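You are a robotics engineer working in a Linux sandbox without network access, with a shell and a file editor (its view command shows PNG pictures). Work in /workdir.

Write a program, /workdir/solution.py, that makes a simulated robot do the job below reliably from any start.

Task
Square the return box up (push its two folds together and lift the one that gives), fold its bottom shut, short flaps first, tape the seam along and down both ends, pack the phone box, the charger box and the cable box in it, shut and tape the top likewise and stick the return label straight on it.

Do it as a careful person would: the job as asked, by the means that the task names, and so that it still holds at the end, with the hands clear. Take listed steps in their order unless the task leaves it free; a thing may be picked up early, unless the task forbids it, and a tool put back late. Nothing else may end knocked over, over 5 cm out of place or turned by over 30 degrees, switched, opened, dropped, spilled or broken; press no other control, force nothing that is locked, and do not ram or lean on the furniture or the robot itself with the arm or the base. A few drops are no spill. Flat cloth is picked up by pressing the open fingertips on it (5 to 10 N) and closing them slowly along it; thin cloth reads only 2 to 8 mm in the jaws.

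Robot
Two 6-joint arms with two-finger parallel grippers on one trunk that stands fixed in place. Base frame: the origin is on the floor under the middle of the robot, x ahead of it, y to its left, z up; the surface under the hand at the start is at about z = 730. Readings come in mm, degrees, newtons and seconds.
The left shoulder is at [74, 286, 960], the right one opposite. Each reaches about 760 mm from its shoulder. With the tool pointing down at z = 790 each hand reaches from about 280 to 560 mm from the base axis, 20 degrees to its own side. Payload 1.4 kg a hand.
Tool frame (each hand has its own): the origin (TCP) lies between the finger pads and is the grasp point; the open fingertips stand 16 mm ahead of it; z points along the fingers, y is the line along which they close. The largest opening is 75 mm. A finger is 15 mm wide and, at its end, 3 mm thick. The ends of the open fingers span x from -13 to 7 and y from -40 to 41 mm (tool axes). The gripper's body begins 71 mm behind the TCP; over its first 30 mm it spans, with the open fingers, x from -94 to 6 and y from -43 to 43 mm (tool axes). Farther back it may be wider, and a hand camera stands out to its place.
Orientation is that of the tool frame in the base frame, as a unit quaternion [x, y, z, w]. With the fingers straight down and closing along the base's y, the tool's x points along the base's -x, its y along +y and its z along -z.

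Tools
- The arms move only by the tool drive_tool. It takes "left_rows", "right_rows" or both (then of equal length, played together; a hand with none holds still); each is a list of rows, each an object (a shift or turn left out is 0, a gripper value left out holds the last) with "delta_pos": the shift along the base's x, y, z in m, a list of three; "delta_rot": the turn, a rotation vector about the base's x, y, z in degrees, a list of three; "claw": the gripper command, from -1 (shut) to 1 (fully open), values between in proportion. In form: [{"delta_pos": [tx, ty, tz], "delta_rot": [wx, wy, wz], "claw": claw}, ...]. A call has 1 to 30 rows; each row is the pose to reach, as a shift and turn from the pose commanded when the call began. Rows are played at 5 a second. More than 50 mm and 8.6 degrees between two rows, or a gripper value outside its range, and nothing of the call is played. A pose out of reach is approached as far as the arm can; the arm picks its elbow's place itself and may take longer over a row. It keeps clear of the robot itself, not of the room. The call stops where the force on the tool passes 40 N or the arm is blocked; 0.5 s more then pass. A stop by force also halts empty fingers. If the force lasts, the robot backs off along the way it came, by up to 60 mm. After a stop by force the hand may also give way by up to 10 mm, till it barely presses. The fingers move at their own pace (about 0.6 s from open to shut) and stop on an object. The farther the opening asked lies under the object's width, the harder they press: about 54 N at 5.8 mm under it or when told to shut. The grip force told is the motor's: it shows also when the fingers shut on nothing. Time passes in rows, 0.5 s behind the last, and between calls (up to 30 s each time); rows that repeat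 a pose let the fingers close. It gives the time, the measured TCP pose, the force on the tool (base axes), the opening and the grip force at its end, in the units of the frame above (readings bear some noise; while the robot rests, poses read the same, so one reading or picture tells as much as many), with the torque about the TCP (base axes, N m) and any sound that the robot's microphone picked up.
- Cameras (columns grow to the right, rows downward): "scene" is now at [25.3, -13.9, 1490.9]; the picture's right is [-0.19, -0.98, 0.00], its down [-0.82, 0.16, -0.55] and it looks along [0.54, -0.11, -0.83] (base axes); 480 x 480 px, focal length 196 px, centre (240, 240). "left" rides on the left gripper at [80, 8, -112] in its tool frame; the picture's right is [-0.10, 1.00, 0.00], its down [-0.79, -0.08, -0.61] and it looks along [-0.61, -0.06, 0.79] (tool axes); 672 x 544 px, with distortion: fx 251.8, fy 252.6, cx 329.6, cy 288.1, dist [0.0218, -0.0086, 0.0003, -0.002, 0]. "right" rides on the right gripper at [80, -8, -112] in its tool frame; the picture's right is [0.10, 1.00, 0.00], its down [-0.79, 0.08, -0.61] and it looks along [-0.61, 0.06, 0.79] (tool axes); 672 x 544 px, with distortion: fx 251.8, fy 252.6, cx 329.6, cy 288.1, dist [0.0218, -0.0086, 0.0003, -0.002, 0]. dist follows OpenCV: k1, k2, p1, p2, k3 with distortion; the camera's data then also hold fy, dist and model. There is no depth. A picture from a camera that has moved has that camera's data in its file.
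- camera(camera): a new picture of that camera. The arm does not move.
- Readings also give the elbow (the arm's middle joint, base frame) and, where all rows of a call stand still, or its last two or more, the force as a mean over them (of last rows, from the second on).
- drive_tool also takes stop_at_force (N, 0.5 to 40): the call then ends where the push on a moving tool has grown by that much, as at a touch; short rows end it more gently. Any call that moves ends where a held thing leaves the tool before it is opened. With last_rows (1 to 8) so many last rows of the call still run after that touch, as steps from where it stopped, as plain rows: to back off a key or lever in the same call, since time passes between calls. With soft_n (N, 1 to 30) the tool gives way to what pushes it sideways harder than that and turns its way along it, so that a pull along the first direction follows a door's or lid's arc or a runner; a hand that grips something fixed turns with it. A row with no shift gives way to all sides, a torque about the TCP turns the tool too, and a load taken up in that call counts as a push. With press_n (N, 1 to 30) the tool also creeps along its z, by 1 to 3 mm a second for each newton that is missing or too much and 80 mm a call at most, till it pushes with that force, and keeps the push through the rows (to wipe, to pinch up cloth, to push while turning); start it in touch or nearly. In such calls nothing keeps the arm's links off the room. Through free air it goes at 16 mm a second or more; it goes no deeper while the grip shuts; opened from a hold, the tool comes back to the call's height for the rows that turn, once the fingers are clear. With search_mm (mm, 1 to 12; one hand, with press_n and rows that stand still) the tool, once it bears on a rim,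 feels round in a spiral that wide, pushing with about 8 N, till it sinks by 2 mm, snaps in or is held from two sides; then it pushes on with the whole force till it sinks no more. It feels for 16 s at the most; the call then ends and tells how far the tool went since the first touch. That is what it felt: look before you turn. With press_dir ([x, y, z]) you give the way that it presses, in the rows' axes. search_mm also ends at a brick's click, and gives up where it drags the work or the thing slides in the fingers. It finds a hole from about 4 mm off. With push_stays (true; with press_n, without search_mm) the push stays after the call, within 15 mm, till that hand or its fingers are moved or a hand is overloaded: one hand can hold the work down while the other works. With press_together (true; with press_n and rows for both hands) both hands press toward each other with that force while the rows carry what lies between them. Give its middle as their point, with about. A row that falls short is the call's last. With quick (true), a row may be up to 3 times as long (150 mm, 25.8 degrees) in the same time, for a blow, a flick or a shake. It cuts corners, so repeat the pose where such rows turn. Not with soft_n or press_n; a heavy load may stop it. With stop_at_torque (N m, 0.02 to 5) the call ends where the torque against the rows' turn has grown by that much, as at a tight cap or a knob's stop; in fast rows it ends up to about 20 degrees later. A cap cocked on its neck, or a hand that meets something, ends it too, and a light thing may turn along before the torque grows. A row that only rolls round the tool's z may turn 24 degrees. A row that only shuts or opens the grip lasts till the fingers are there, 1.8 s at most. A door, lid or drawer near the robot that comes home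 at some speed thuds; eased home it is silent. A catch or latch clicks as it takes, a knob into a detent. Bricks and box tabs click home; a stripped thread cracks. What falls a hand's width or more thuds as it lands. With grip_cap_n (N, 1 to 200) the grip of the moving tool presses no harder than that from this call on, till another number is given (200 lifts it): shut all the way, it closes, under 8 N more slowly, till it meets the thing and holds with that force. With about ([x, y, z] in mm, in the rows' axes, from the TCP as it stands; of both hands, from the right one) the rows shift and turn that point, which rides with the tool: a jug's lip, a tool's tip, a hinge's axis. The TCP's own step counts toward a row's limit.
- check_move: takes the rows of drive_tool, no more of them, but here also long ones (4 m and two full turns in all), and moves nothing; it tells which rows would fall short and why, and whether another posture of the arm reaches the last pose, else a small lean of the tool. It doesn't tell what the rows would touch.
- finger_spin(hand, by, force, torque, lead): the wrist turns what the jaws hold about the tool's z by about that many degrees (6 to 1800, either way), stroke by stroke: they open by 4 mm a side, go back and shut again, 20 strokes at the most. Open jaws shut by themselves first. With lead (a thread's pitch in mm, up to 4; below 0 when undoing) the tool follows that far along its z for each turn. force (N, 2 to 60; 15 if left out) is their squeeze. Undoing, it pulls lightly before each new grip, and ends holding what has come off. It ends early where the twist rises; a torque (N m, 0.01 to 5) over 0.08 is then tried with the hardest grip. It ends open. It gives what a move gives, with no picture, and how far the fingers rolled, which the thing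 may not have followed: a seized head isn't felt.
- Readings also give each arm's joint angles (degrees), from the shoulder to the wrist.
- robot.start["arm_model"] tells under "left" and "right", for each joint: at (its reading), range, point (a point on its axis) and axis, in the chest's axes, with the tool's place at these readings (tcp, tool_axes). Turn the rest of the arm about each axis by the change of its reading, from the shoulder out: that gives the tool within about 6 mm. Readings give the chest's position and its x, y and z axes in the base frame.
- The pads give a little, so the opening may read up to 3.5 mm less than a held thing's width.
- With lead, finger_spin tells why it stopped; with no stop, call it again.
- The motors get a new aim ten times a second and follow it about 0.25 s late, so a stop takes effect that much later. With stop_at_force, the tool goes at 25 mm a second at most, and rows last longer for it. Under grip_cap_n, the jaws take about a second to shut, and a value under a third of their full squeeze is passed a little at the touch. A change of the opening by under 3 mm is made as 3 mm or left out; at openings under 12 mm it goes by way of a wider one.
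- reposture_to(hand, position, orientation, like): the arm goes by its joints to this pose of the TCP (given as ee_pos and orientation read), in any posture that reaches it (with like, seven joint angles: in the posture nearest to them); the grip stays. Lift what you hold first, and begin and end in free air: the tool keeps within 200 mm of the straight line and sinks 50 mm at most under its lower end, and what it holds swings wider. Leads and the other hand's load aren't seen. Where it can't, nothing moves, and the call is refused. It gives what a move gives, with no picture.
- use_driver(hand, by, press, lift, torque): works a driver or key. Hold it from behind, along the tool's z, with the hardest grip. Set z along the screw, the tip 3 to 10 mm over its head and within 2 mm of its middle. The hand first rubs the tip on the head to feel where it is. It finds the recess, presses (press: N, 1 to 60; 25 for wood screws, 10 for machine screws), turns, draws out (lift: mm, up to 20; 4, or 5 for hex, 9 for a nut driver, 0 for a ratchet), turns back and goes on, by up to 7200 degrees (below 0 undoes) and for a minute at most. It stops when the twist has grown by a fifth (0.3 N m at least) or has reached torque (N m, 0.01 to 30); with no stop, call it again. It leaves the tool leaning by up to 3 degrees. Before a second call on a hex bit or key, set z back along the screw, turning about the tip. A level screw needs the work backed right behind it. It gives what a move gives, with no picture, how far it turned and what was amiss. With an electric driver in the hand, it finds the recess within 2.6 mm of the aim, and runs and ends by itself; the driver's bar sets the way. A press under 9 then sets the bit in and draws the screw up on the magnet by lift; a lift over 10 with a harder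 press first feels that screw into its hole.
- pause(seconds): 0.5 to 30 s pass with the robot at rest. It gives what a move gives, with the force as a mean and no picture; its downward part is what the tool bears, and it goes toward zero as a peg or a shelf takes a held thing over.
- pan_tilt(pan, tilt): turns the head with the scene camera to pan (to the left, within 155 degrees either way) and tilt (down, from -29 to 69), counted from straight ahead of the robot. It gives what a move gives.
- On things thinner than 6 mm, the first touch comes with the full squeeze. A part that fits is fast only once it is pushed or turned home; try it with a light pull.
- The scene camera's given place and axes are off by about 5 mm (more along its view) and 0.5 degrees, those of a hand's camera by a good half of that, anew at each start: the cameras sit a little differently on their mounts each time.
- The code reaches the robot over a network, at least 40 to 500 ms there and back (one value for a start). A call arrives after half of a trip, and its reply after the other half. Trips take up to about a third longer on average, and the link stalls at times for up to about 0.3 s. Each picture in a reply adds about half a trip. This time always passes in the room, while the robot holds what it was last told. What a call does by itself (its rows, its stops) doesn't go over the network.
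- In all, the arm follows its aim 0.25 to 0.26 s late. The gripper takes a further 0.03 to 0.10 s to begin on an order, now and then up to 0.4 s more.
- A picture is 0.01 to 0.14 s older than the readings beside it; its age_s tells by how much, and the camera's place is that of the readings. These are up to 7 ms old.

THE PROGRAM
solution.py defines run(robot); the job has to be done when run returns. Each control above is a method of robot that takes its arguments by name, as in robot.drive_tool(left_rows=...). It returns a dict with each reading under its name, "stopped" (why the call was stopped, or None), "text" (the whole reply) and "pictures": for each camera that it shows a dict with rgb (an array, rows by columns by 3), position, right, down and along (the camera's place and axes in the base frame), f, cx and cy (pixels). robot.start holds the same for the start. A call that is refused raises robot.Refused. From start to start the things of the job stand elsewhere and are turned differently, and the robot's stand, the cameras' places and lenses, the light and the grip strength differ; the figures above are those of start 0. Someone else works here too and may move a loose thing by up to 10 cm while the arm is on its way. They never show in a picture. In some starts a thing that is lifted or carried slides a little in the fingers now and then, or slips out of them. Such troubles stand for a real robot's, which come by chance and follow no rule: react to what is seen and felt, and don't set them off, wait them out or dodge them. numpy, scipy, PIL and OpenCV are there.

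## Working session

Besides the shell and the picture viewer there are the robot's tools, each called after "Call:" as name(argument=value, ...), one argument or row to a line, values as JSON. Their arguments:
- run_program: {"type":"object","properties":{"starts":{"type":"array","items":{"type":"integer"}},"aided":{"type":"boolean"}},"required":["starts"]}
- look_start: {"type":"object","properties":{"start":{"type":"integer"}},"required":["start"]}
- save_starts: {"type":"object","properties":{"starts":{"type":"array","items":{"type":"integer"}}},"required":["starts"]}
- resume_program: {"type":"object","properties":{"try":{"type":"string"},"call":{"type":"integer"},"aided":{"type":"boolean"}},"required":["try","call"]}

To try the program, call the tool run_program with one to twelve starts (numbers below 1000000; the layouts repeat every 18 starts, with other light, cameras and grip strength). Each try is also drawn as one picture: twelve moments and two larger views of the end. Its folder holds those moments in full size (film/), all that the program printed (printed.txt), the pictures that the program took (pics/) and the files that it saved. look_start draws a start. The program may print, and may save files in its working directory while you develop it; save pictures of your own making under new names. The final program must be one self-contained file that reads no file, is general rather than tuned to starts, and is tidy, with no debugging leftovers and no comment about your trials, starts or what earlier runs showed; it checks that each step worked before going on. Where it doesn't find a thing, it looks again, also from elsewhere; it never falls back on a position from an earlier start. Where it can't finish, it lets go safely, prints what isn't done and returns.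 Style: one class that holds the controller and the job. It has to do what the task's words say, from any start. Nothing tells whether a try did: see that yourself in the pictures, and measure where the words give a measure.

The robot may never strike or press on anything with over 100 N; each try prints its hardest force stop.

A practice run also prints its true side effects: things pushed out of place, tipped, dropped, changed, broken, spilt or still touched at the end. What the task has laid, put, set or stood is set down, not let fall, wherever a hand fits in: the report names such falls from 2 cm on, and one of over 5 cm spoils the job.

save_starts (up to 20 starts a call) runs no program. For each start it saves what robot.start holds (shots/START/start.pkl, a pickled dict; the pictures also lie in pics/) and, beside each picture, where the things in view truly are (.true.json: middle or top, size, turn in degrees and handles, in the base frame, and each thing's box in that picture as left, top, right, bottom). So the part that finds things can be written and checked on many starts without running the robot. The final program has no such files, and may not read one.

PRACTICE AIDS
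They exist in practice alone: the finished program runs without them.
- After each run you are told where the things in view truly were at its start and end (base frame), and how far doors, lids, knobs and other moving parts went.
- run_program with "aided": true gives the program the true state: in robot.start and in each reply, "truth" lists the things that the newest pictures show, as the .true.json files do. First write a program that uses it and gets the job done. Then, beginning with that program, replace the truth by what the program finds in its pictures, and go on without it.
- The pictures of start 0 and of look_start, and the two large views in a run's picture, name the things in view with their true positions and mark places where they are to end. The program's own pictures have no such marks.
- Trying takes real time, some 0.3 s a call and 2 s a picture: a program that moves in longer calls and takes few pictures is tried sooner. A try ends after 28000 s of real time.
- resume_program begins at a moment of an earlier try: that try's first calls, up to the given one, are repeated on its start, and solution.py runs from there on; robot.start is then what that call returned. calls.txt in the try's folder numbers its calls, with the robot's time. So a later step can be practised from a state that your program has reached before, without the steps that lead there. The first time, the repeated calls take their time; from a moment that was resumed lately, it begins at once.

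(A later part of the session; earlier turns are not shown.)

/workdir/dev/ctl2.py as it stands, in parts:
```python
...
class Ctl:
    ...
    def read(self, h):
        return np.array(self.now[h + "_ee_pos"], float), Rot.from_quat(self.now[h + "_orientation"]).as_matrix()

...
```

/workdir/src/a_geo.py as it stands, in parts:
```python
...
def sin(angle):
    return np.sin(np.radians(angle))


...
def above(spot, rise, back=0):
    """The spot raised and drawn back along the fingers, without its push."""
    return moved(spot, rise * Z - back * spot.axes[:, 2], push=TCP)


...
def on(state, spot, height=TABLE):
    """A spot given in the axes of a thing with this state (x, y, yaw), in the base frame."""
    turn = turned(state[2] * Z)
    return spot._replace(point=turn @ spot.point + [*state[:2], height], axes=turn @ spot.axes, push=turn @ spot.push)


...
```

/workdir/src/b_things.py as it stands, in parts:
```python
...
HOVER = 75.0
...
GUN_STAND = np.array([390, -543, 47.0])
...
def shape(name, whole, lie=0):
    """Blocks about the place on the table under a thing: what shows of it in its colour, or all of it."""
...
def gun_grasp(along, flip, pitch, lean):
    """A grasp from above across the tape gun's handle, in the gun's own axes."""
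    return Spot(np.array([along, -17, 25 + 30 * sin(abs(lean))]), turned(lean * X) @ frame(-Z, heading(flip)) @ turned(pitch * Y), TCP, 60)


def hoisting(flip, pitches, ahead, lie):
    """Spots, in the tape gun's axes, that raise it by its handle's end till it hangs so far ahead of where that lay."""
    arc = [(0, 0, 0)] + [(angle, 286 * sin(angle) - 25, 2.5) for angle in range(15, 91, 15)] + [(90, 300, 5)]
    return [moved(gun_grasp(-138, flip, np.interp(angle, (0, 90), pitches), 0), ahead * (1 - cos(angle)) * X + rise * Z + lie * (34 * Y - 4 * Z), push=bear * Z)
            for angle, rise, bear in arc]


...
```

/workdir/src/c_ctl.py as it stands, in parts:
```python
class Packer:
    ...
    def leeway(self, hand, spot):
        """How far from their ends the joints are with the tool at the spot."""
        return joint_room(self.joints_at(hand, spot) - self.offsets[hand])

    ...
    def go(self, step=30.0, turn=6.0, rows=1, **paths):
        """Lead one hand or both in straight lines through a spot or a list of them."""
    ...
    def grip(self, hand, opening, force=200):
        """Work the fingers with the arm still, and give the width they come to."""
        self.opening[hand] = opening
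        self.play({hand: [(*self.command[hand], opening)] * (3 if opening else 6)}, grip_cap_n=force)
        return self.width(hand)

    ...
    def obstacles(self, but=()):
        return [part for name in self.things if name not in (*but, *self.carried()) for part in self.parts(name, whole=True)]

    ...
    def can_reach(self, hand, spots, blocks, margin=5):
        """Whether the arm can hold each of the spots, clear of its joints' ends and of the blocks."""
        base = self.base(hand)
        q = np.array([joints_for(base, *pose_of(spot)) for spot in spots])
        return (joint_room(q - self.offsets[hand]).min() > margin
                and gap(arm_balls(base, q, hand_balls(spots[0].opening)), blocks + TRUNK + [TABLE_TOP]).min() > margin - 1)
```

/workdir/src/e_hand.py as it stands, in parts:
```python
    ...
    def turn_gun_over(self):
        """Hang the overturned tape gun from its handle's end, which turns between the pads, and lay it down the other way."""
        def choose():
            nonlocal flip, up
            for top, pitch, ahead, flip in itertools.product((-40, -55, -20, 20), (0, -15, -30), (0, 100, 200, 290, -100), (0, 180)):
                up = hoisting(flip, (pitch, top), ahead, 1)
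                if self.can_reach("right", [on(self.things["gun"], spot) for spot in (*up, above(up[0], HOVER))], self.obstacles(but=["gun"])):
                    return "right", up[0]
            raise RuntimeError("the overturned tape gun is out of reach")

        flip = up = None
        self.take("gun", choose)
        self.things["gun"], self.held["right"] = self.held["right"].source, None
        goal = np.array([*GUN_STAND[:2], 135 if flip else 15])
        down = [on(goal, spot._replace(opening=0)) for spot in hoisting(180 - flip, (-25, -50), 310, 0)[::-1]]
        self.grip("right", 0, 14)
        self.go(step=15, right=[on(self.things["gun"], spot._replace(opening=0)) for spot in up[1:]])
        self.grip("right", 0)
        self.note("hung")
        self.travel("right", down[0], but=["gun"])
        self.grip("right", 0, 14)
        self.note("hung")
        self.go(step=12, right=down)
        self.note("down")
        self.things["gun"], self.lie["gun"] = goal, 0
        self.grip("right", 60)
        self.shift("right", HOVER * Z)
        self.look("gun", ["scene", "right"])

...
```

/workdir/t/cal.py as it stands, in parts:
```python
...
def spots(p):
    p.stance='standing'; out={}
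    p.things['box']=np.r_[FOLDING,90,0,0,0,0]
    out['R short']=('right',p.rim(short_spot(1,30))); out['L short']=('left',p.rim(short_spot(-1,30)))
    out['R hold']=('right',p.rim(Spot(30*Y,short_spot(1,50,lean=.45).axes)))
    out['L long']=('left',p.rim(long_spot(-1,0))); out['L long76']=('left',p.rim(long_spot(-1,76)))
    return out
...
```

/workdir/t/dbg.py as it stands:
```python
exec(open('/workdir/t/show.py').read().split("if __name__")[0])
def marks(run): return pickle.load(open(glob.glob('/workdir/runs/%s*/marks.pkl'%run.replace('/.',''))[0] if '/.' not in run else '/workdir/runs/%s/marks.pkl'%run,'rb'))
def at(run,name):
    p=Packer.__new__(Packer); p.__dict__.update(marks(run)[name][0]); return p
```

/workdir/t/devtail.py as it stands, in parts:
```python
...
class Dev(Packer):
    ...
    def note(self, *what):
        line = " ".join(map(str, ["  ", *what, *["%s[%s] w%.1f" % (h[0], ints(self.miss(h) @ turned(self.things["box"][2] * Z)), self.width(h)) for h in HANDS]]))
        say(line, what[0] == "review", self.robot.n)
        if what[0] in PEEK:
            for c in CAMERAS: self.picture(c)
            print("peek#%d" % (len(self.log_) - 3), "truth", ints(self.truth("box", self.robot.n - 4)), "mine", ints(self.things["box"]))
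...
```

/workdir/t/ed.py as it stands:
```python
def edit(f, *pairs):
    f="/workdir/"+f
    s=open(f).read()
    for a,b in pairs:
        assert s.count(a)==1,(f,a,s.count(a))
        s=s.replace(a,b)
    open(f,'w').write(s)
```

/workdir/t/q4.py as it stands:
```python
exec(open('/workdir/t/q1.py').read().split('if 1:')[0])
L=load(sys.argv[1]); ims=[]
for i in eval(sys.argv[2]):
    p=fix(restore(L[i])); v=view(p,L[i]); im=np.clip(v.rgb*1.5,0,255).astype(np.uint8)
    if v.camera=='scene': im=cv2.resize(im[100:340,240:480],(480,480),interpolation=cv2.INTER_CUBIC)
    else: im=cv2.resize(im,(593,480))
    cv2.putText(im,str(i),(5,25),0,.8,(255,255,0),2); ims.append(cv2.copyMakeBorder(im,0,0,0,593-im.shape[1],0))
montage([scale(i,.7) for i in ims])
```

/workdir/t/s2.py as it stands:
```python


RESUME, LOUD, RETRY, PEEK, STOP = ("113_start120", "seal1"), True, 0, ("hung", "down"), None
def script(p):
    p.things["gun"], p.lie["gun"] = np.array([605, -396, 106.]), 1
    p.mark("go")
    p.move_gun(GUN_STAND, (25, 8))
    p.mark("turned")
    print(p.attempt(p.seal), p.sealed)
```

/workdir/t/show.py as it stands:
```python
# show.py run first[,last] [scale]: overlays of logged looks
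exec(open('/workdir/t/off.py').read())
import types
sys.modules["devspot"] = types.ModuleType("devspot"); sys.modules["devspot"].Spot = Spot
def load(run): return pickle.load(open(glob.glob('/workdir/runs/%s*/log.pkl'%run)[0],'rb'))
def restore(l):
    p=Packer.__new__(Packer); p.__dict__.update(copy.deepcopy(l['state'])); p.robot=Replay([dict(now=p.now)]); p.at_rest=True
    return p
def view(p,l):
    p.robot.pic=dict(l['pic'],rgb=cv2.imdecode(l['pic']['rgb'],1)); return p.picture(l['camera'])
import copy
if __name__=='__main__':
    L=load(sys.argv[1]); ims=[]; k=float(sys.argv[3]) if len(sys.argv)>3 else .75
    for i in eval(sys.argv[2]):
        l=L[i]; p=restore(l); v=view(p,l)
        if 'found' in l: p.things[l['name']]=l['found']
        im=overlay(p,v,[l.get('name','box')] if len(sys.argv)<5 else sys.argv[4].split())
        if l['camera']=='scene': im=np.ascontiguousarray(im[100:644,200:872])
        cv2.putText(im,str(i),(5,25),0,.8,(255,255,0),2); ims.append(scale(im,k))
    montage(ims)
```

View /workdir/tmp/a.png

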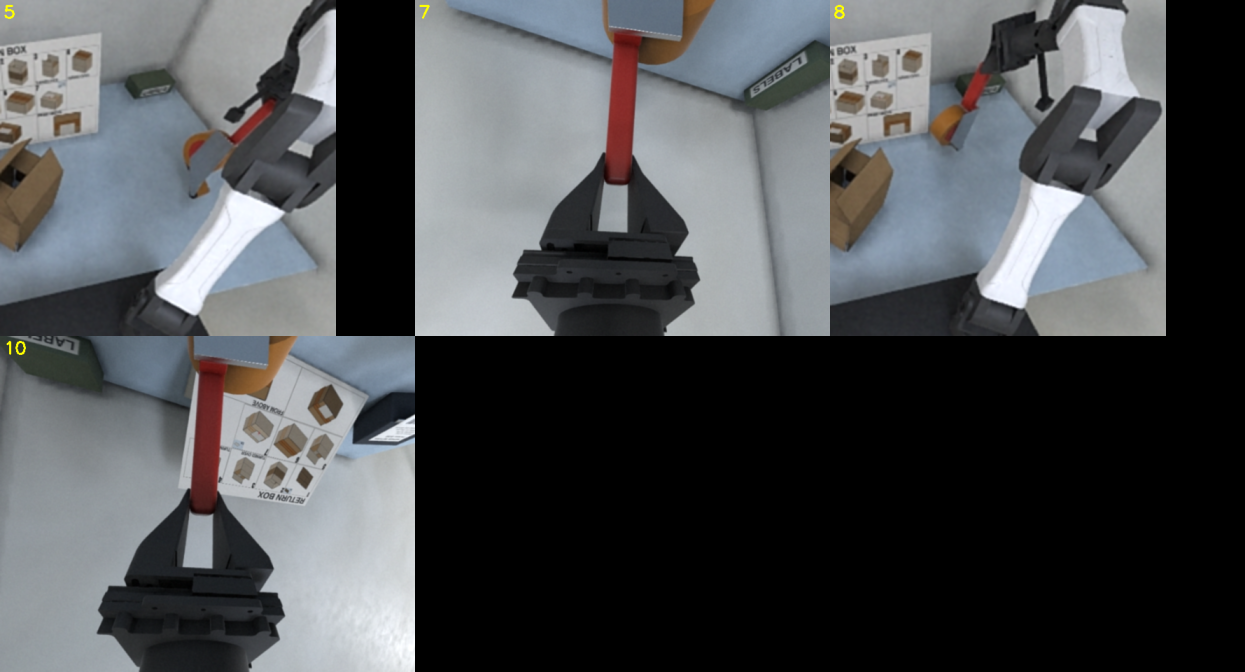

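View /workdir/runs/117_start120/film.png

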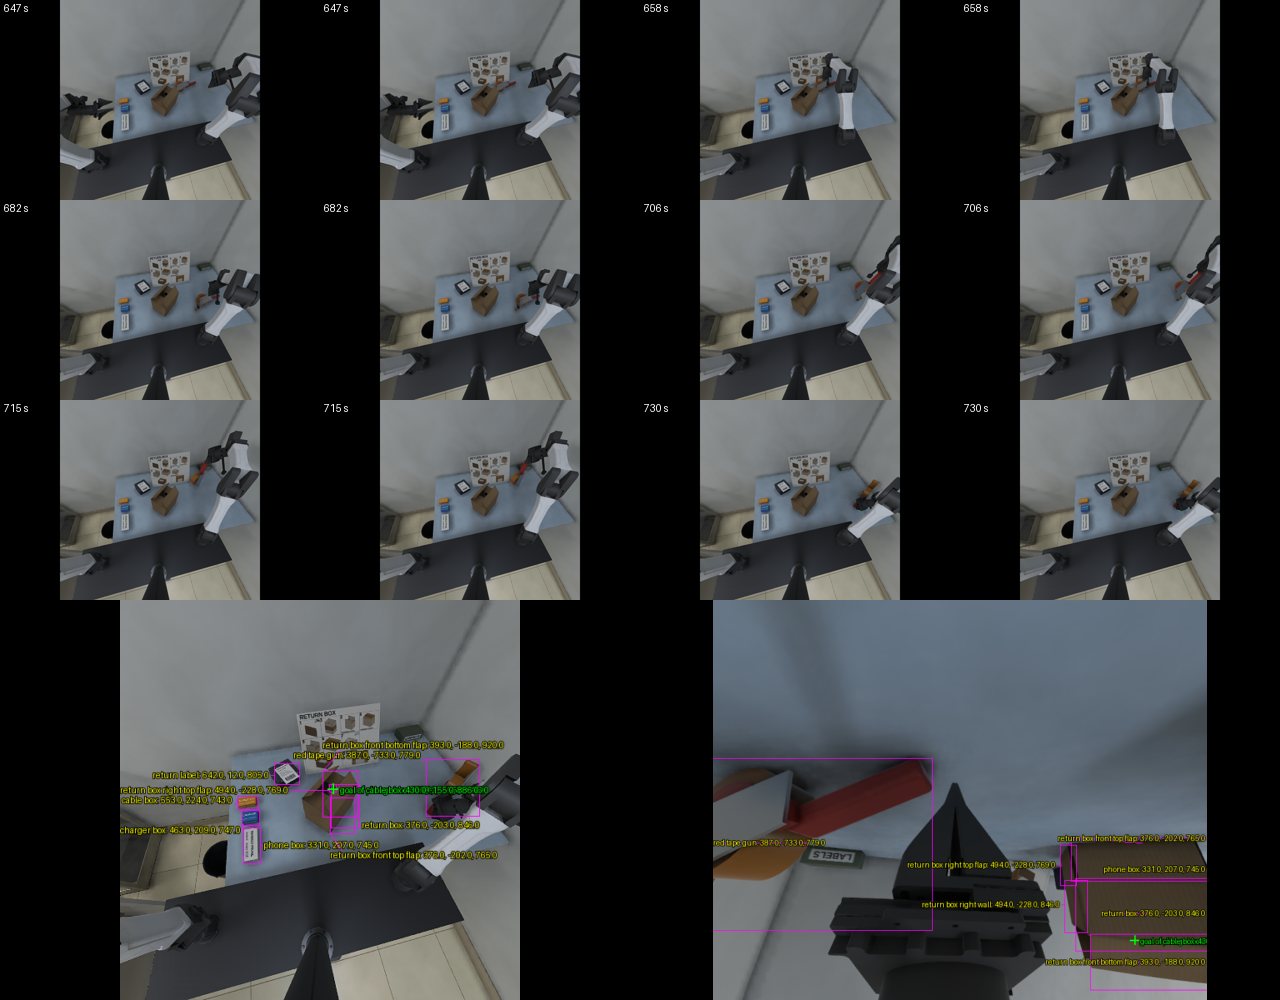

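```bash
cd /workdir; tail -8 runs/117_start120/calls.txt; cat > t/e1.py <<'EOF'
from ed import edit
edit('src/b_things.py',
('286 * sin(angle) - 25, 2.5)','272 * sin(angle) - 25, 2.5)'),('(90, 300, 5)','(90, 290, 5)'),('gun_grasp(-138, flip','gun_grasp(-128, flip'),('(34 * Y - 4 * Z)','(34 * Y - 6 * Z)'))
edit('src/e_hand.py',
('(-25, -50), 310, 0)','(-40, -52), 300, 0)'),
('''        self.grip("right", 0, 14)
        self.go(step=15''','''        self.grip("right", 0, 22)
        self.go(step=15'''),
('''        self.grip("right", 0, 14)
        self.note("hung")
        self.go(step=12, right=down)
''','''        self.grip("right", 0, 38)
        self.go(step=12, right=down[:4])
        self.note("hung")
        self.go(step=12, right=down[4:6])
        self.note("hung")
        self.go(step=12, right=down[6:])
'''))
EOF
PYTHONPATH=t python3 t/e1.py; ./mk s2
```

```text
321 715.0 s pause
322 715.4 s camera
323 716.0 s camera
324 716.5 s camera
325 723.7 s drive_tool
326 727.2 s drive_tool
327 728.3 s reposture_to
328 729.4 s reposture_to
2043 solution.py
```

Call:
resume_program(
  try="113_start120",
  call=289,
  aided=true,
)

```text
start 120: the program ran to its end; ended at 683 s after 17 calls; force stops 0; side effects: none; picture: runs/118_start120/film.png
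truly, at the start (base frame, mm): phone box middle [406.0, 109.0, 745.0], turned 163.0 degrees; return box inside top [492.0, -236.0, 803.0], turned -103.0 degrees; charger box middle [324.0, -121.0, 747.0], turned 32.0 degrees; cable box middle [449.0, -18.0, 743.0], turned 35.0 degrees; return label middle [642.0, 12.0, 805.0], turned -65.0 degrees; return box back bottom flap middle [420.0, -363.0, 741.0], turned to 0.0 degrees (shut 90.0, open 0.0); return box front bottom flap middle [451.0, -227.0, 732.0], turned to 0.0 degrees (shut 90.0, open 0.0); return box left bottom flap middle [460.0, -203.0, 738.0], turned to 0.0 degrees (shut 90.0, open 0.0); return box right bottom flap middle [418.0, -388.0, 734.0], turned to -0.0 degrees (shut 90.0, open 0.0); return box back wall middle [499.0, -381.0, 741.0], turned to 178.0 degrees (shut 90.0, open 0.0); return box left wall middle [536.0, -220.0, 738.0], turned to 2.0 degrees (shut 90.0, open 0.0); return box left top flap middle [611.0, -237.0, 738.0], turned to 0.0 degrees (shut 90.0, open 0.0); return box back top flap middle [579.0, -399.0, 741.0], turned to 0.0 degrees (shut 90.0, open 0.0); return box front top flap middle [610.0, -263.0, 732.0], turned to 0.0 degrees (shut 90.0, open 0.0); label feeder middle [666.0, 23.0, 767.0], turned -65.0 degrees; box leaflet middle [769.0, -293.0, 863.0], turned -89.0 degrees
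truly, at the end (base frame, mm): return box middle [376.0, -203.0, 846.0], turned -49.0 degrees; phone box middle [331.0, 207.0, 745.0], turned 179.0 degrees; return box inside top [430.0, -155.0, 886.0], turned -49.0 degrees; charger box middle [463.0, 209.0, 747.0], turned -90.0 degrees; cable box middle [553.0, 224.0, 743.0], turned -90.0 degrees; return label middle [642.0, 12.0, 805.0], turned -65.0 degrees; red tape gun middle [395.0, -557.0, 757.0], turned 102.0 degrees; return box right top flap middle [494.0, -228.0, 769.0], turned to -0.0 degrees (shut 90.0, open 0.0); return box front top flap middle [376.0, -202.0, 765.0], turned to 0.9 degrees (shut 90.0, open 0.0); return box right bottom flap middle [471.0, -201.0, 891.0], turned to 86.0 degrees (shut 90.0, open 0.0); return box front bottom flap middle [393.0, -188.0, 920.0], turned to 39.1 degrees (shut 90.0, open 0.0); return box back bottom flap middle [466.0, -123.0, 919.0], turned to 41.3 degrees (shut 90.0, open 0.0); return box left bottom flap middle [390.0, -109.0, 891.0], turned to 85.7 degrees (shut 90.0, open 0.0); return box back wall middle [484.0, -108.0, 846.0], turned to 90.3 degrees (shut 90.0, open 0.0)
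truly, parts that move: return box back bottom flap turns from 90 (shut) to 0 (open) degrees: 0 at the start, 0 to 41.3 on the way, 41.3 at the end; return box front bottom flap turns from 90 (shut) to 0 (open) degrees: 0 at the start, 0 to 39.1 on the way, 39.1 at the end; return box left bottom flap turns from 90 (shut) to 0 (open) degrees: 0 at the start, 0 to 85.7 on the way, 85.7 at the end; return box right bottom flap turns from 90 (shut) to 0 (open) degrees: -0 at the start, -0 to 86 on the way, 86 at the end; return box back wall turns from 90 (shut) to 0 (open) degrees: 178 at the start, 90.3 to 178 on the way, 90.3 at the end; return box left wall turns from 90 (shut) to 0 (open) degrees: 2 at the start, 2 to 89.7 on the way, 89.7 at the end; return box left top flap turns from 90 (shut) to 0 (open) degrees: 0 at the start, 0 to 0 on the way, 0 at the end; return box back top flap turns from 90 (shut) to 0 (open) degrees: 0 at the start, 0 to 0.7 on the way, 0.7 at the end
@ go 289
look#0 gun  598 -396 105 | err -6 4 -1 | exp 7 0 1 | 0.36 157
   slid [-2.8 14.2 -0. ] l[1 -2 -2] w51.5 r[13 -7 10] w0.0
   slid [-2.5 13.5 -0. ] l[1 -2 -2] w51.5 r[25 -14 10] w0.0
   slid [ 3.9  8.9 -0. ] l[1 -2 -2] w51.5 r[29 -23 10] w0.0
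look#2 gun  395 -551 101 | err -1 4 -2 | exp -5 8 5 | 0.19 263
ERR 306 RuntimeError('the overturned tape gun is out of reach') [('script', 2041), ('move_gun', 1291), ('turn_gun_over', 1249), ('take', 1028), ('choose', 1246)]
end 306 t681 cpu 5 pics 4 16:17:24 16:18:13
```

```bash
cd /workdir; sed -i 's/(34 \* Y - 6 \* Z)/(34 * Y - 2 * Z)/' src/b_things.py; ./mk s2; cd t; cat > q2.py <<'EOF'
exec(open('/workdir/t/dbg.py').read())
p=at('113_start120/.','seal1'); p.__dict__.setdefault('lie',Counter()); p.lie['gun']=1
for flip in (0,180):
    goal = np.array([*GUN_STAND[:2], 135 if flip else 15]); d=[on(goal,s) for s in hoisting(180 - flip, (-40, -52), 300, 0)]
    print([round(float(p.leeway('right',s))) for s in d],p.can_reach('right',d,p.obstacles(but=['gun'])))
def reachable(state, spots): return p.can_reach("right", [on(state, spot) for spot in (*spots, above(spots[0], HOVER))], p.obstacles(but=["gun"]))
bad=[]
for yaw in range(-180,180,15):
    for d in ((0,0),(45,0),(-45,0),(0,45),(0,-45)):
        st=np.array([GUN_STAND[0]+d[0],GUN_STAND[1]+d[1],yaw*1.])
        if not any(reachable(st,hoisting(flip,(pitch,top),ahead,1)) for top, pitch, ahead, flip in itertools.product((-40, -55, -20, 20), (0, -15, -30), (0, 100, 200, 290, -100), (0, 180))): bad.append((yaw,d))
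print(bad)
EOF
python3 q2.py
```

```text
2043 solution.py
[38, 40, 45, 46, 47, 50, 51, 39] True
[69, 74, 67, 59, 50, 41, 35, 45] True
[(-30, (-45, 0)), (-15, (0, 45))]
```

Call:
resume_program(
  try="113_start120",
  call=289,
  aided=true,
)

```text
start 120: the program ran to its end; ended at 729 s after 39 calls; force stops 0; side effects: wc gun is still touched; picture: runs/119_start120/film.png
truly, at the start (base frame, mm): phone box middle [406.0, 109.0, 745.0], turned 163.0 degrees; return box inside top [492.0, -236.0, 803.0], turned -103.0 degrees; charger box middle [324.0, -121.0, 747.0], turned 32.0 degrees; cable box middle [449.0, -18.0, 743.0], turned 35.0 degrees; return label middle [642.0, 12.0, 805.0], turned -65.0 degrees; return box back bottom flap middle [420.0, -363.0, 741.0], turned to 0.0 degrees (shut 90.0, open 0.0); return box front bottom flap middle [451.0, -227.0, 732.0], turned to 0.0 degrees (shut 90.0, open 0.0); return box left bottom flap middle [460.0, -203.0, 738.0], turned to 0.0 degrees (shut 90.0, open 0.0); return box right bottom flap middle [418.0, -388.0, 734.0], turned to -0.0 degrees (shut 90.0, open 0.0); return box back wall middle [499.0, -381.0, 741.0], turned to 178.0 degrees (shut 90.0, open 0.0); return box left wall middle [536.0, -220.0, 738.0], turned to 2.0 degrees (shut 90.0, open 0.0); return box left top flap middle [611.0, -237.0, 738.0], turned to 0.0 degrees (shut 90.0, open 0.0); return box back top flap middle [579.0, -399.0, 741.0], turned to 0.0 degrees (shut 90.0, open 0.0); return box front top flap middle [610.0, -263.0, 732.0], turned to 0.0 degrees (shut 90.0, open 0.0); label feeder middle [666.0, 23.0, 767.0], turned -65.0 degrees; box leaflet middle [769.0, -293.0, 863.0], turned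 -89.0 degrees
truly, at the end (base frame, mm): return box middle [376.0, -203.0, 846.0], turned -49.0 degrees; phone box middle [331.0, 207.0, 745.0], turned 179.0 degrees; return box inside top [430.0, -155.0, 886.0], turned -49.0 degrees; charger box middle [463.0, 209.0, 747.0], turned -90.0 degrees; cable box middle [553.0, 224.0, 743.0], turned -90.0 degrees; return label middle [642.0, 12.0, 805.0], turned -65.0 degrees; red tape gun middle [365.0, -698.0, 836.0], turned -90.0 degrees; return box right wall middle [494.0, -228.0, 846.0], turned to 89.7 degrees (shut 90.0, open 0.0)
truly, parts that move: return box back bottom flap turns from 90 (shut) to 0 (open) degrees: 0 at the start, 0 to 41.3 on the way, 41.3 at the end; return box front bottom flap turns from 90 (shut) to 0 (open) degrees: 0 at the start, 0 to 39.1 on the way, 39.1 at the end; return box left bottom flap turns from 90 (shut) to 0 (open) degrees: 0 at the start, 0 to 85.7 on the way, 85.7 at the end; return box right bottom flap turns from 90 (shut) to 0 (open) degrees: -0 at the start, -0 to 86 on the way, 86 at the end; return box back wall turns from 90 (shut) to 0 (open) degrees: 178 at the start, 90.3 to 178 on the way, 90.3 at the end; return box left wall turns from 90 (shut) to 0 (open) degrees: 2 at the start, 2 to 89.7 on the way, 89.7 at the end; return box left top flap turns from 90 (shut) to 0 (open) degrees: 0 at the start, 0 to 0 on the way, 0 at the end; return box back top flap turns from 90 (shut) to 0 (open) degrees: 0 at the start, 0 to 0.7 on the way, 0.7 at the end
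@ go 289
look#0 gun  599 -397 105 | err -5 3 -1 | exp 6 1 1 | 0.37 153
   slid [-4.1 13.6 -0. ] l[1 -3 -4] w51.5 r[13 -6 10] w0.0
   slid [-3.2 12.4 -0. ] l[1 -3 -4] w51.5 r[25 -11 10] w0.0
   slid [ 3.9 10.2 -0. ] l[1 -3 -3] w51.5 r[30 -21 10] w0.0
look#2 gun  393 -549 100 | err -1 5 -2 | exp -3 6 6 | 0.18 265
look#4 gun  387 -550 102 | err -7 4 -1 | exp 6 2 -1 | 0.15 103
   hung l[1 -2 0] w51.5 r[4 -3 8] w21.8
solution.py:1967: RuntimeWarning: Mean of empty slice
  return np.r_[np.nanmean([E(sides[0]) + u / 2, E(sides[2]) + w / 2], 0)[:2], bearing(u), wrap(bearing(w) - bearing(u)), [F(s) for s in sides]]
peek#5 truth ? ? ? ? ? ? ? ? mine 430 -154 -50 90 84 86 39 43
   hung l[0 -2 0] w51.5 r[22 9 33] w21.8
peek#8 truth 430 -153 ? ? ? 86 39 41 mine 430 -154 -50 90 84 86 39 43
  ! 326 drive_tool [('stopped', 'stopped in row 14 (right hand): the arm was blocked; the commanded pose is now the measured one')]
ERR 328 RuntimeError('stopped in row 14 (right hand): the arm was blocked; the commanded pose is now the measured one') [('script', 2041), ('move_gun', 1291), ('turn_gun_over', 1261), ('go', 568), ('play', 597)]
end 328 t729 cpu 7 pics 11 16:19:10 16:21:02
```

```bash
cd /workdir/t; python3 q4.py 119_start120 '(5,7,8,10)'; python3 - <<'EOF'
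import cv2,glob,numpy as np
a=cv2.imread('/workdir/tmp/a.png'); f=cv2.imread('/workdir/runs/119_start120/film.png')[600:]
f=cv2.resize(f,(a.shape[1],int(f.shape[0]*a.shape[1]/f.shape[1]))); cv2.imwrite('/workdir/tmp/a.png',np.vstack([a,f]))
EOF
```

```text
(no output)
```

View /workdir/tmp/a.png

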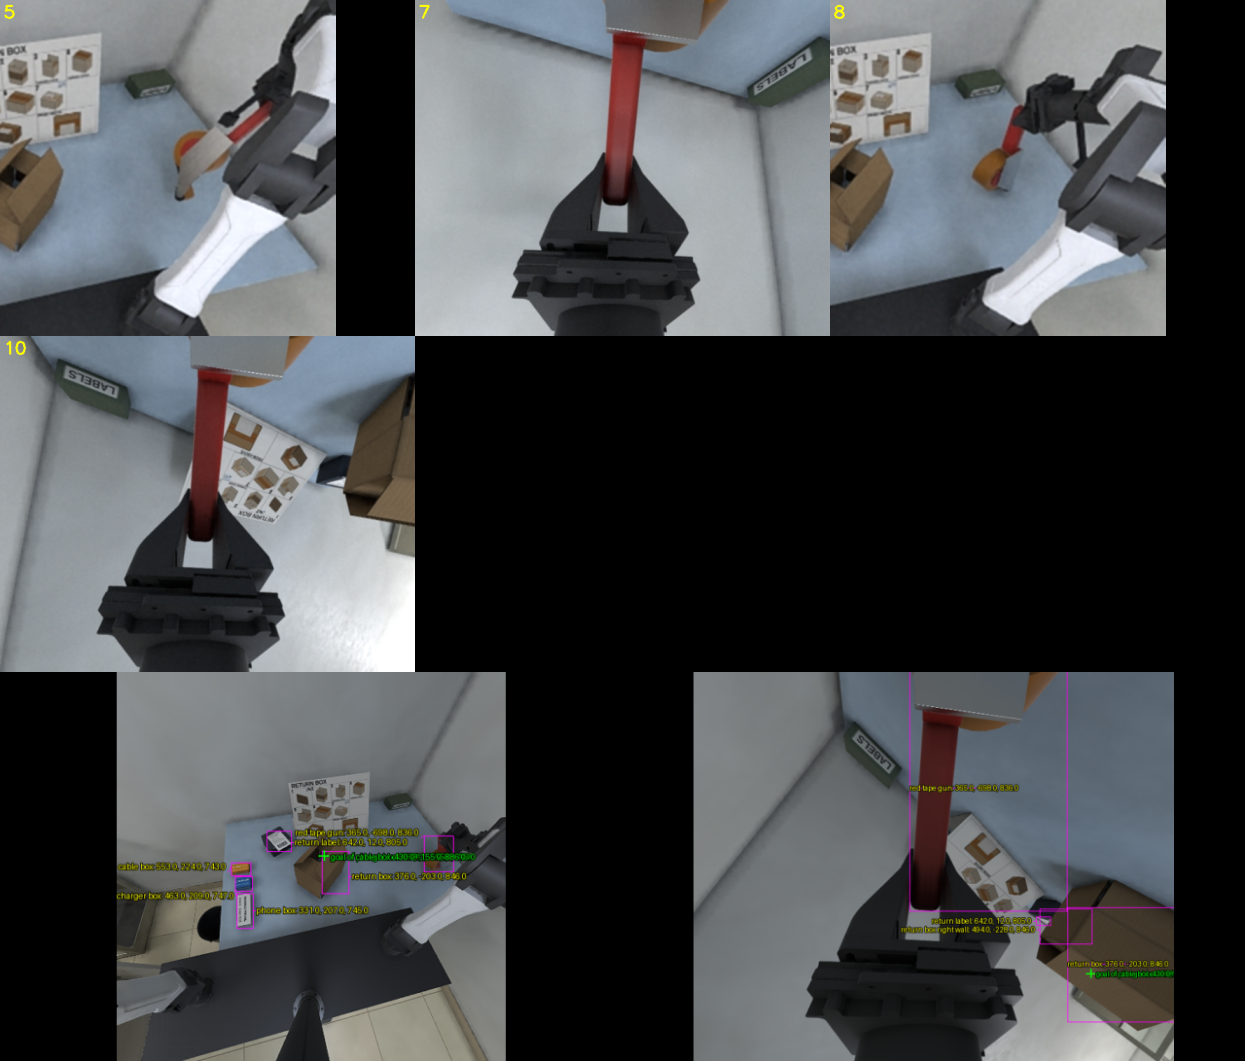

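```bash
cd /workdir; cat > t/e1.py <<'EOF'
from ed import edit
edit('src/e_hand.py',
('self.grip("right", 0, 22)','self.grip("right", 0, 14)'),
('''        self.grip("right", 0, 38)
        self.go(step=12, right=down[:4])
        self.note("hung")
''','''        self.grip("right", 0, 14)
        self.go(step=12, right=down[:4])
        self.grip("right", 0, 35)
        self.note("hung")
'''))
EOF
PYTHONPATH=t python3 t/e1.py; ./mk s2
```

```text
2044 solution.py
```

Call:
resume_program(
  try="113_start120",
  call=289,
  aided=true,
)

```text
start 120: the program ran to its end; ended at 809 s after 82 calls; force stops 0; side effects: wc carton back bottom is still touched; wc carton front bottom is still touched; wc gun is still touched; picture: runs/120_start120/film.png
truly, at the start (base frame, mm): phone box middle [406.0, 109.0, 745.0], turned 163.0 degrees; return box inside top [492.0, -236.0, 803.0], turned -103.0 degrees; charger box middle [324.0, -121.0, 747.0], turned 32.0 degrees; cable box middle [449.0, -18.0, 743.0], turned 35.0 degrees; return label middle [642.0, 12.0, 805.0], turned -65.0 degrees; return box back bottom flap middle [420.0, -363.0, 741.0], turned to 0.0 degrees (shut 90.0, open 0.0); return box front bottom flap middle [451.0, -227.0, 732.0], turned to 0.0 degrees (shut 90.0, open 0.0); return box left bottom flap middle [460.0, -203.0, 738.0], turned to 0.0 degrees (shut 90.0, open 0.0); return box right bottom flap middle [418.0, -388.0, 734.0], turned to -0.0 degrees (shut 90.0, open 0.0); return box back wall middle [499.0, -381.0, 741.0], turned to 178.0 degrees (shut 90.0, open 0.0); return box left wall middle [536.0, -220.0, 738.0], turned to 2.0 degrees (shut 90.0, open 0.0); return box left top flap middle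 [611.0, -237.0, 738.0], turned to 0.0 degrees (shut 90.0, open 0.0); return box back top flap middle [579.0, -399.0, 741.0], turned to 0.0 degrees (shut 90.0, open 0.0); return box front top flap middle [610.0, -263.0, 732.0], turned to 0.0 degrees (shut 90.0, open 0.0); label feeder middle [666.0, 23.0, 767.0], turned -65.0 degrees; box leaflet middle [769.0, -293.0, 863.0], turned -89.0 degrees
truly, at the end (base frame, mm): return box middle [377.0, -201.0, 846.0], turned -49.0 degrees; phone box middle [331.0, 207.0, 745.0], turned 179.0 degrees; charger box middle [463.0, 209.0, 747.0], turned -90.0 degrees; cable box middle [553.0, 224.0, 743.0], turned -90.0 degrees; return label middle [642.0, 12.0, 805.0], turned -65.0 degrees; return box left bottom flap middle [391.0, -107.0, 888.0], turned to 90.0 degrees (shut 90.0, open 0.0); return box left wall middle [368.0, -80.0, 846.0], turned to 89.9 degrees (shut 90.0, open 0.0); return box front bottom flap middle [404.0, -177.0, 892.0], turned to 90.3 degrees (shut 90.0, open 0.0); return box back bottom flap middle [458.0, -130.0, 892.0], turned to 90.2 degrees (shut 90.0, open 0.0); red tape gun middle [623.0, -324.0, 998.0], turned 104.0 degrees; return box left top flap middle [368.0, -80.0, 769.0], turned to 0.0 degrees (shut 90.0, open 0.0); return box front top flap middle [377.0, -200.0, 765.0], turned to 0.9 degrees (shut 90.0, open 0.0); box leaflet middle [769.0, -293.0, 863.0], turned -89.0 degrees; label feeder middle [666.0, 23.0, 767.0], turned -65.0 degrees
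truly, parts that move: return box back bottom flap turns from 90 (shut) to 0 (open) degrees: 0 at the start, 0 to 90.2 on the way, 90.2 at the end; return box front bottom flap turns from 90 (shut) to 0 (open) degrees: 0 at the start, 0 to 90.3 on the way, 90.3 at the end; return box left bottom flap turns from 90 (shut) to 0 (open) degrees: 0 at the start, 0 to 90 on the way, 90 at the end; return box right bottom flap turns from 90 (shut) to 0 (open) degrees: -0 at the start, -0 to 90 on the way, 90 at the end; return box back wall turns from 90 (shut) to 0 (open) degrees: 178 at the start, 90.1 to 178 on the way, 90.1 at the end; return box left wall turns from 90 (shut) to 0 (open) degrees: 2 at the start, 2 to 89.9 on the way, 89.9 at the end; return box left top flap turns from 90 (shut) to 0 (open) degrees: 0 at the start, 0 to 0 on the way, 0 at the end; return box back top flap turns from 90 (shut) to 0 (open) degrees: 0 at the start, 0 to 0.7 on the way, 0.7 at the end
@ go 289
look#0 gun  598 -396 105 | err -6 4 -1 | exp 7 0 1 | 0.36 157
   slid [-4.8 12.4 -0. ] l[1 -2 -2] w51.5 r[13 -4 10] w0.0
   slid [-3.7 11.3 -0. ] l[1 -2 -2] w51.5 r[24 -9 10] w0.0
   slid [ 4.8  9.8 -0. ] l[1 -2 -2] w51.5 r[28 -19 10] w0.0
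look#2 gun  396 -550 101 | err -1 4 -2 | exp -6 7 5 | 0.13 262
look#4 gun  390 -551 102 | err -6 3 -1 | exp 5 1 -1 | 0.87 76
   hung l[1 -2 -1] w51.5 r[2 -3 7] w21.8
solution.py:1968: RuntimeWarning: Mean of empty slice
  return np.r_[np.nanmean([E(sides[0]) + u / 2, E(sides[2]) + w / 2], 0)[:2], bearing(u), wrap(bearing(w) - bearing(u)), [F(s) for s in sides]]
peek#5 truth ? ? ? ? ? ? ? ? mine 430 -154 -50 90 84 86 39 43
   hung l[0 -2 -1] w51.5 r[19 10 35] w21.8
peek#8 truth 430 -153 ? ? ? 86 39 41 mine 430 -154 -50 90 84 86 39 43
   hung l[0 -2 -1] w51.5 r[31 -3 24] w22.1
peek#11 truth ? ? ? ? ? 86 39 ? mine 430 -154 -50 90 84 86 39 43
   down l[0 -2 -1] w51.5 r[17 0 12] w21.8
peek#14 truth ? ? ? ? ? ? ? ? mine 430 -154 -50 90 84 86 39 43
look#17 gun  414 -550 15 | err 4 0 1 | exp -24 7 0 | 0.86 160
look#19 gun  411 -552 15 | err 1 -2 1 | exp 3 1 0 | 0.85 137
look#20 gun  388 -544 47 | err -1 -1 1 | exp 2 1 0 | 0.77 137
@ turned 356
@ seal0 356
look#21 gun  388 -544 47 | err -2 -1 1 | exp 1 0 0 | 0.82 137
look#22 box  432 -151 -48 89 84 86 42 43 | err 2 2 0 -2 -1 0 3 2 | exp -1 -4 -1 | 1.00 57
   hold l[2 0 1] w32.6 r[-1 -2 6] w21.4
   ready l[2 0 1] w32.6 r[-1 -2 6] w21.4
inhand#23 gun  [-9.1  4.  38.5 -3.7 -4.4 -2.6] true-mine uwz 0 -3 8 | 0.76 80
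TROUBLE 371 RuntimeError('the tape gun has slid in the fingers') ['seal:1627', 'tape:1568']
ERR 371 KeyboardInterrupt() [('script', 2044), ('attempt', 2018)]
end 371 t808 cpu 9 pics 24 16:22:28 16:26:30
```

```bash
cd /workdir/t; python3 q4.py 120_start120 '(7,8,10,11,13,14)'; sed -n 322,336p ../runs/120_start120/calls.txt
```

```text
322 720.3 s drive_tool
323 721.8 s pause
324 722.1 s camera
325 722.6 s camera
326 723.3 s camera
327 727.1 s drive_tool
328 728.7 s pause
329 729.1 s camera
330 729.7 s camera
331 730.4 s camera
332 733.8 s drive_tool
333 735.3 s pause
334 735.8 s camera
335 736.4 s camera
336 737.0 s camera
```

View /workdir/tmp/a.png

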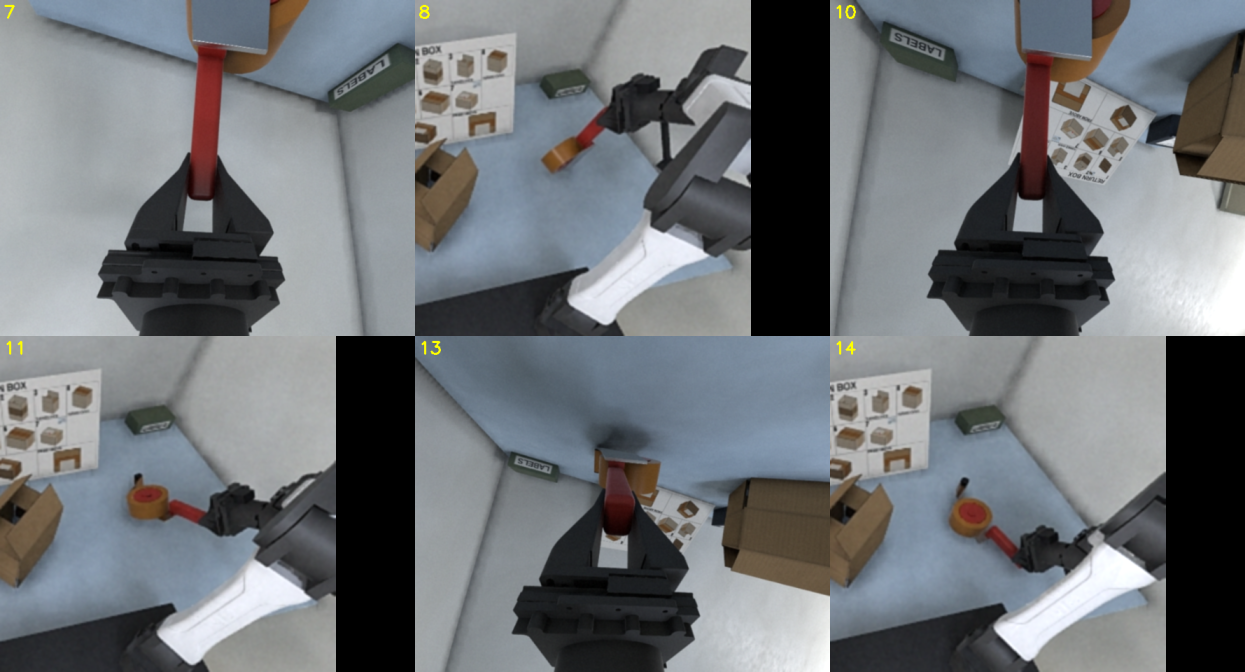

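```bash
cd /workdir; cp src/e_hand.py tmp/e_hand_120.py; cat > t/e1.py <<'EOF'
from ed import edit
edit('src/e_hand.py',
('(-40, -52), 300, 0)','(-50, -85), 290, 0)'),
('''        self.grip("right", 0, 14)
        self.go(step=12, right=down[:4])
        self.grip("right", 0, 35)
        self.note("hung")
        self.go(step=12, right=down[4:6])
        self.note("hung")
        self.go(step=12, right=down[6:])
''','''        self.grip("right", 0, 35)
        self.go(step=12, right=down[:4])
        self.note("hung")
        self.go(step=12, right=down[4:6])
        self.note("down")
        self.go(step=12, right=down[6:])
'''))
EOF
PYTHONPATH=t python3 t/e1.py; sed -i 's/PEEK, STOP = ("113_start120", "seal1"), True, 0, ("hung", "down")/PEEK, STOP = ("113_start120", "seal1"), True, 0, ("hung",)/; /p.attempt(p.seal)/d' t/s2.py; ./mk s2; cd t; cat > q2.py <<'EOF'
exec(open('/workdir/t/dbg.py').read())
p=at('113_start120/.','seal1'); p.__dict__.setdefault('lie',Counter()); p.lie['gun']=1
for flip,yaw in ((0,15),(0,0),(180,135),(180,150),(180,165)):
  for pit in ((-50,-85),(-40,-85),(-45,-78)):
    goal = np.array([*GUN_STAND[:2], yaw]); d=[on(goal,s) for s in hoisting(180 - flip, pit, 290, 0)]
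    print(flip,yaw,pit,[round(float(p.leeway('right',s))) for s in d],p.can_reach('right',d,p.obstacles(but=['gun'])))
EOF
python3 q2.py
```

```text
2042 solution.py
0 15 (-50, -85) [33, 33, 27, 24, 24, 28, 35, 35] True
0 15 (-40, -85) [38, 37, 34, 29, 27, 29, 35, 35] True
0 15 (-45, -78) [36, 36, 33, 30, 29, 32, 37, 37] True
0 0 (-50, -85) [33, 32, 34, 34, 38, 44, 46, 50] True
0 0 (-40, -85) [36, 35, 38, 38, 40, 44, 46, 50] True
0 0 (-45, -78) [35, 34, 37, 39, 42, 46, 51, 51] True
180 135 (-50, -85) [62, 56, 49, 37, 24, 13, 4, 14] False
180 135 (-40, -85) [69, 68, 55, 41, 27, 14, 4, 14] False
180 135 (-45, -78) [70, 65, 54, 42, 30, 19, 12, 22] True
180 150 (-50, -85) [60, 55, 47, 35, 23, 11, 4, 14] False
180 150 (-40, -85) [69, 67, 54, 40, 26, 13, 4, 14] False
180 150 (-45, -78) [70, 64, 53, 41, 29, 18, 10, 20] True
180 165 (-50, -85) [61, 56, 47, 36, 25, 16, 9, 18] True
180 165 (-40, -85) [71, 65, 53, 41, 29, 17, 9, 18] True
180 165 (-45, -78) [70, 62, 52, 42, 31, 22, 18, 24] True
```

```bash
cd /workdir; sed -i 's/(-50, -85), 290, 0)/(-45, -80), 290, 0)/; s/135 if flip else 15/150 if flip else 15/' src/e_hand.py; ./mk s2
```

```text
2042 solution.py
```

Call:
resume_program(
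  try="113_start120",
  call=289,
  aided=true,
)

```text
start 120: the program ran to its end; ended at 705 s after 26 calls; force stops 0; side effects: none; picture: runs/121_start120/film.png
truly, at the start (base frame, mm): phone box middle [406.0, 109.0, 745.0], turned 163.0 degrees; return box inside top [492.0, -236.0, 803.0], turned -103.0 degrees; charger box middle [324.0, -121.0, 747.0], turned 32.0 degrees; cable box middle [449.0, -18.0, 743.0], turned 35.0 degrees; return label middle [642.0, 12.0, 805.0], turned -65.0 degrees; return box back bottom flap middle [420.0, -363.0, 741.0], turned to 0.0 degrees (shut 90.0, open 0.0); return box front bottom flap middle [451.0, -227.0, 732.0], turned to 0.0 degrees (shut 90.0, open 0.0); return box left bottom flap middle [460.0, -203.0, 738.0], turned to 0.0 degrees (shut 90.0, open 0.0); return box right bottom flap middle [418.0, -388.0, 734.0], turned to -0.0 degrees (shut 90.0, open 0.0); return box back wall middle [499.0, -381.0, 741.0], turned to 178.0 degrees (shut 90.0, open 0.0); return box left wall middle [536.0, -220.0, 738.0], turned to 2.0 degrees (shut 90.0, open 0.0); return box left top flap middle [611.0, -237.0, 738.0], turned to 0.0 degrees (shut 90.0, open 0.0); return box back top flap middle [579.0, -399.0, 741.0], turned to 0.0 degrees (shut 90.0, open 0.0); return box front top flap middle [610.0, -263.0, 732.0], turned to 0.0 degrees (shut 90.0, open 0.0); label feeder middle [666.0, 23.0, 767.0], turned -65.0 degrees; box leaflet middle [769.0, -293.0, 863.0], turned -89.0 degrees
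truly, at the end (base frame, mm): return box middle [376.0, -203.0, 846.0], turned -49.0 degrees; phone box middle [331.0, 207.0, 745.0], turned 179.0 degrees; return box inside top [430.0, -155.0, 886.0], turned -49.0 degrees; charger box middle [463.0, 209.0, 747.0], turned -90.0 degrees; cable box middle [553.0, 224.0, 743.0], turned -90.0 degrees; return label middle [642.0, 12.0, 805.0], turned -65.0 degrees; red tape gun middle [333.0, -665.0, 757.0], turned 103.0 degrees
truly, parts that move: return box back bottom flap turns from 90 (shut) to 0 (open) degrees: 0 at the start, 0 to 41.3 on the way, 41.3 at the end; return box front bottom flap turns from 90 (shut) to 0 (open) degrees: 0 at the start, 0 to 39.1 on the way, 39.1 at the end; return box left bottom flap turns from 90 (shut) to 0 (open) degrees: 0 at the start, 0 to 85.7 on the way, 85.7 at the end; return box right bottom flap turns from 90 (shut) to 0 (open) degrees: -0 at the start, -0 to 86 on the way, 86 at the end; return box back wall turns from 90 (shut) to 0 (open) degrees: 178 at the start, 90.3 to 178 on the way, 90.3 at the end; return box left wall turns from 90 (shut) to 0 (open) degrees: 2 at the start, 2 to 89.7 on the way, 89.7 at the end; return box left top flap turns from 90 (shut) to 0 (open) degrees: 0 at the start, 0 to 0 on the way, 0 at the end; return box back top flap turns from 90 (shut) to 0 (open) degrees: 0 at the start, 0 to 0.7 on the way, 0.7 at the end
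@ go 289
look#0 gun  599 -397 105 | err -5 3 -1 | exp 6 1 1 | 0.38 156
   slid [-4.1 12.9 -0. ] l[1 -1 -3] w51.5 r[12 -5 10] w0.0
   slid [-3.8 12.2 -0. ] l[1 -1 -3] w51.5 r[24 -10 11] w0.0
   slid [ 3.2 10.  -0. ] l[1 -1 -3] w51.5 r[30 -19 11] w0.0
look#2 gun  397 -550 102 | err 0 4 -2 | exp -7 7 4 | 0.20 262
look#4 gun  390 -552 103 | err -7 3 0 | exp 7 2 -1 | 0.29 94
  ! 313 drive_tool [('stopped', 'stopped in row 17 (right hand): the held thing left the tool; the commanded pose is now the measured one')]
ERR 315 RuntimeError('stopped in row 17 (right hand): the held thing left the tool; the commanded pose is now the measured one') [('script', 2041), ('move_gun', 1291), ('turn_gun_over', 1254), ('go', 568), ('play', 597)]
end 315 t705 cpu 6 pics 5 16:28:06 16:29:19
```

```bash
cd /workdir; sed -i 's/self.grip("right", 0, 14)/self.grip("right", 0, 22)/' src/e_hand.py; ./mk s2
```

```text
2042 solution.py
```

Call:
resume_program(
  try="113_start120",
  call=289,
  aided=false,
)

```text
start 120: the program ran to its end; ended at 732 s after 40 calls; force stops 0; side effects: wc gun is still touched; picture: runs/122_start120/film.png
truly, at the start (base frame, mm): phone box middle [406.0, 109.0, 745.0], turned 163.0 degrees; return box inside top [492.0, -236.0, 803.0], turned -103.0 degrees; charger box middle [324.0, -121.0, 747.0], turned 32.0 degrees; cable box middle [449.0, -18.0, 743.0], turned 35.0 degrees; return label middle [642.0, 12.0, 805.0], turned -65.0 degrees; return box back bottom flap middle [420.0, -363.0, 741.0], turned to 0.0 degrees (shut 90.0, open 0.0); return box front bottom flap middle [451.0, -227.0, 732.0], turned to 0.0 degrees (shut 90.0, open 0.0); return box left bottom flap middle [460.0, -203.0, 738.0], turned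 to 0.0 degrees (shut 90.0, open 0.0); return box right bottom flap middle [418.0, -388.0, 734.0], turned to -0.0 degrees (shut 90.0, open 0.0); return box back wall middle [499.0, -381.0, 741.0], turned to 178.0 degrees (shut 90.0, open 0.0); return box left wall middle [536.0, -220.0, 738.0], turned to 2.0 degrees (shut 90.0, open 0.0); return box left top flap middle [611.0, -237.0, 738.0], turned to 0.0 degrees (shut 90.0, open 0.0); return box back top flap middle [579.0, -399.0, 741.0], turned to 0.0 degrees (shut 90.0, open 0.0); return box front top flap middle [610.0, -263.0, 732.0], turned to 0.0 degrees (shut 90.0, open 0.0); label feeder middle [666.0, 23.0, 767.0], turned -65.0 degrees; box leaflet middle [769.0, -293.0, 863.0], turned -89.0 degrees
truly, at the end (base frame, mm): return box middle [376.0, -203.0, 846.0], turned -49.0 degrees; phone box middle [331.0, 207.0, 745.0], turned 179.0 degrees; return box inside top [430.0, -155.0, 886.0], turned -49.0 degrees; charger box middle [463.0, 209.0, 747.0], turned -90.0 degrees; cable box middle [553.0, 224.0, 743.0], turned -90.0 degrees; return label middle [642.0, 12.0, 805.0], turned -65.0 degrees; red tape gun middle [398.0, -740.0, 817.0], turned -67.0 degrees
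truly, parts that move: return box back bottom flap turns from 90 (shut) to 0 (open) degrees: 0 at the start, 0 to 41.3 on the way, 41.3 at the end; return box front bottom flap turns from 90 (shut) to 0 (open) degrees: 0 at the start, 0 to 39.1 on the way, 39.1 at the end; return box left bottom flap turns from 90 (shut) to 0 (open) degrees: 0 at the start, 0 to 85.7 on the way, 85.7 at the end; return box right bottom flap turns from 90 (shut) to 0 (open) degrees: -0 at the start, -0 to 86 on the way, 86 at the end; return box back wall turns from 90 (shut) to 0 (open) degrees: 178 at the start, 90.3 to 178 on the way, 90.3 at the end; return box left wall turns from 90 (shut) to 0 (open) degrees: 2 at the start, 2 to 89.7 on the way, 89.7 at the end; return box left top flap turns from 90 (shut) to 0 (open) degrees: 0 at the start, 0 to 0 on the way, 0 at the end; return box back top flap turns from 90 (shut) to 0 (open) degrees: 0 at the start, 0 to 0.7 on the way, 0.7 at the end
@ go 289
look#0 gun  598 -397 106 | err ? ? ? | exp 7 1 0 | 0.37 154
   slid [-4.1 13.2 -0. ] l[1 -2 -4] w51.5 r[13 -5 9] w0.0
   slid [-3.8 12.3 -0. ] l[1 -2 -4] w51.5 r[25 -11 10] w0.0
   slid [ 3.8 10.8 -0. ] l[1 -2 -3] w51.5 r[30 -20 11] w0.0
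look#2 gun  396 -550 100 | err ? ? ? | exp -6 7 6 | 0.15 270
look#4 gun  390 -551 101 | err ? ? ? | exp 6 1 -1 | 0.88 75
   hung l[1 -2 -3] w51.5 r[3 -3 10] w21.8
solution.py:1967: RuntimeWarning: Mean of empty slice
  return np.r_[np.nanmean([E(sides[0]) + u / 2, E(sides[2]) + w / 2], 0)[:2], bearing(u), wrap(bearing(w) - bearing(u)), [F(s) for s in sides]]
peek#5 truth ? ? ? ? ? ? ? ? mine 430 -154 -50 90 84 86 39 43
   hung l[1 -2 -2] w51.5 r[15 6 30] w21.8
peek#8 truth ? ? ? ? ? ? ? ? mine 430 -154 -50 90 84 86 39 43
   down l[1 -2 -2] w51.5 r[64 3 78] w22.7
  ! 327 drive_tool [('stopped', 'stopped in row 10 (right hand): the arm was blocked; the commanded pose is now the measured one')]
ERR 329 RuntimeError('stopped in row 10 (right hand): the arm was blocked; the commanded pose is now the measured one') [('script', 2041), ('move_gun', 1291), ('turn_gun_over', 1263), ('go', 568), ('play', 597)]
end 329 t732 cpu 6 pics 11 16:30:03 16:32:08
```

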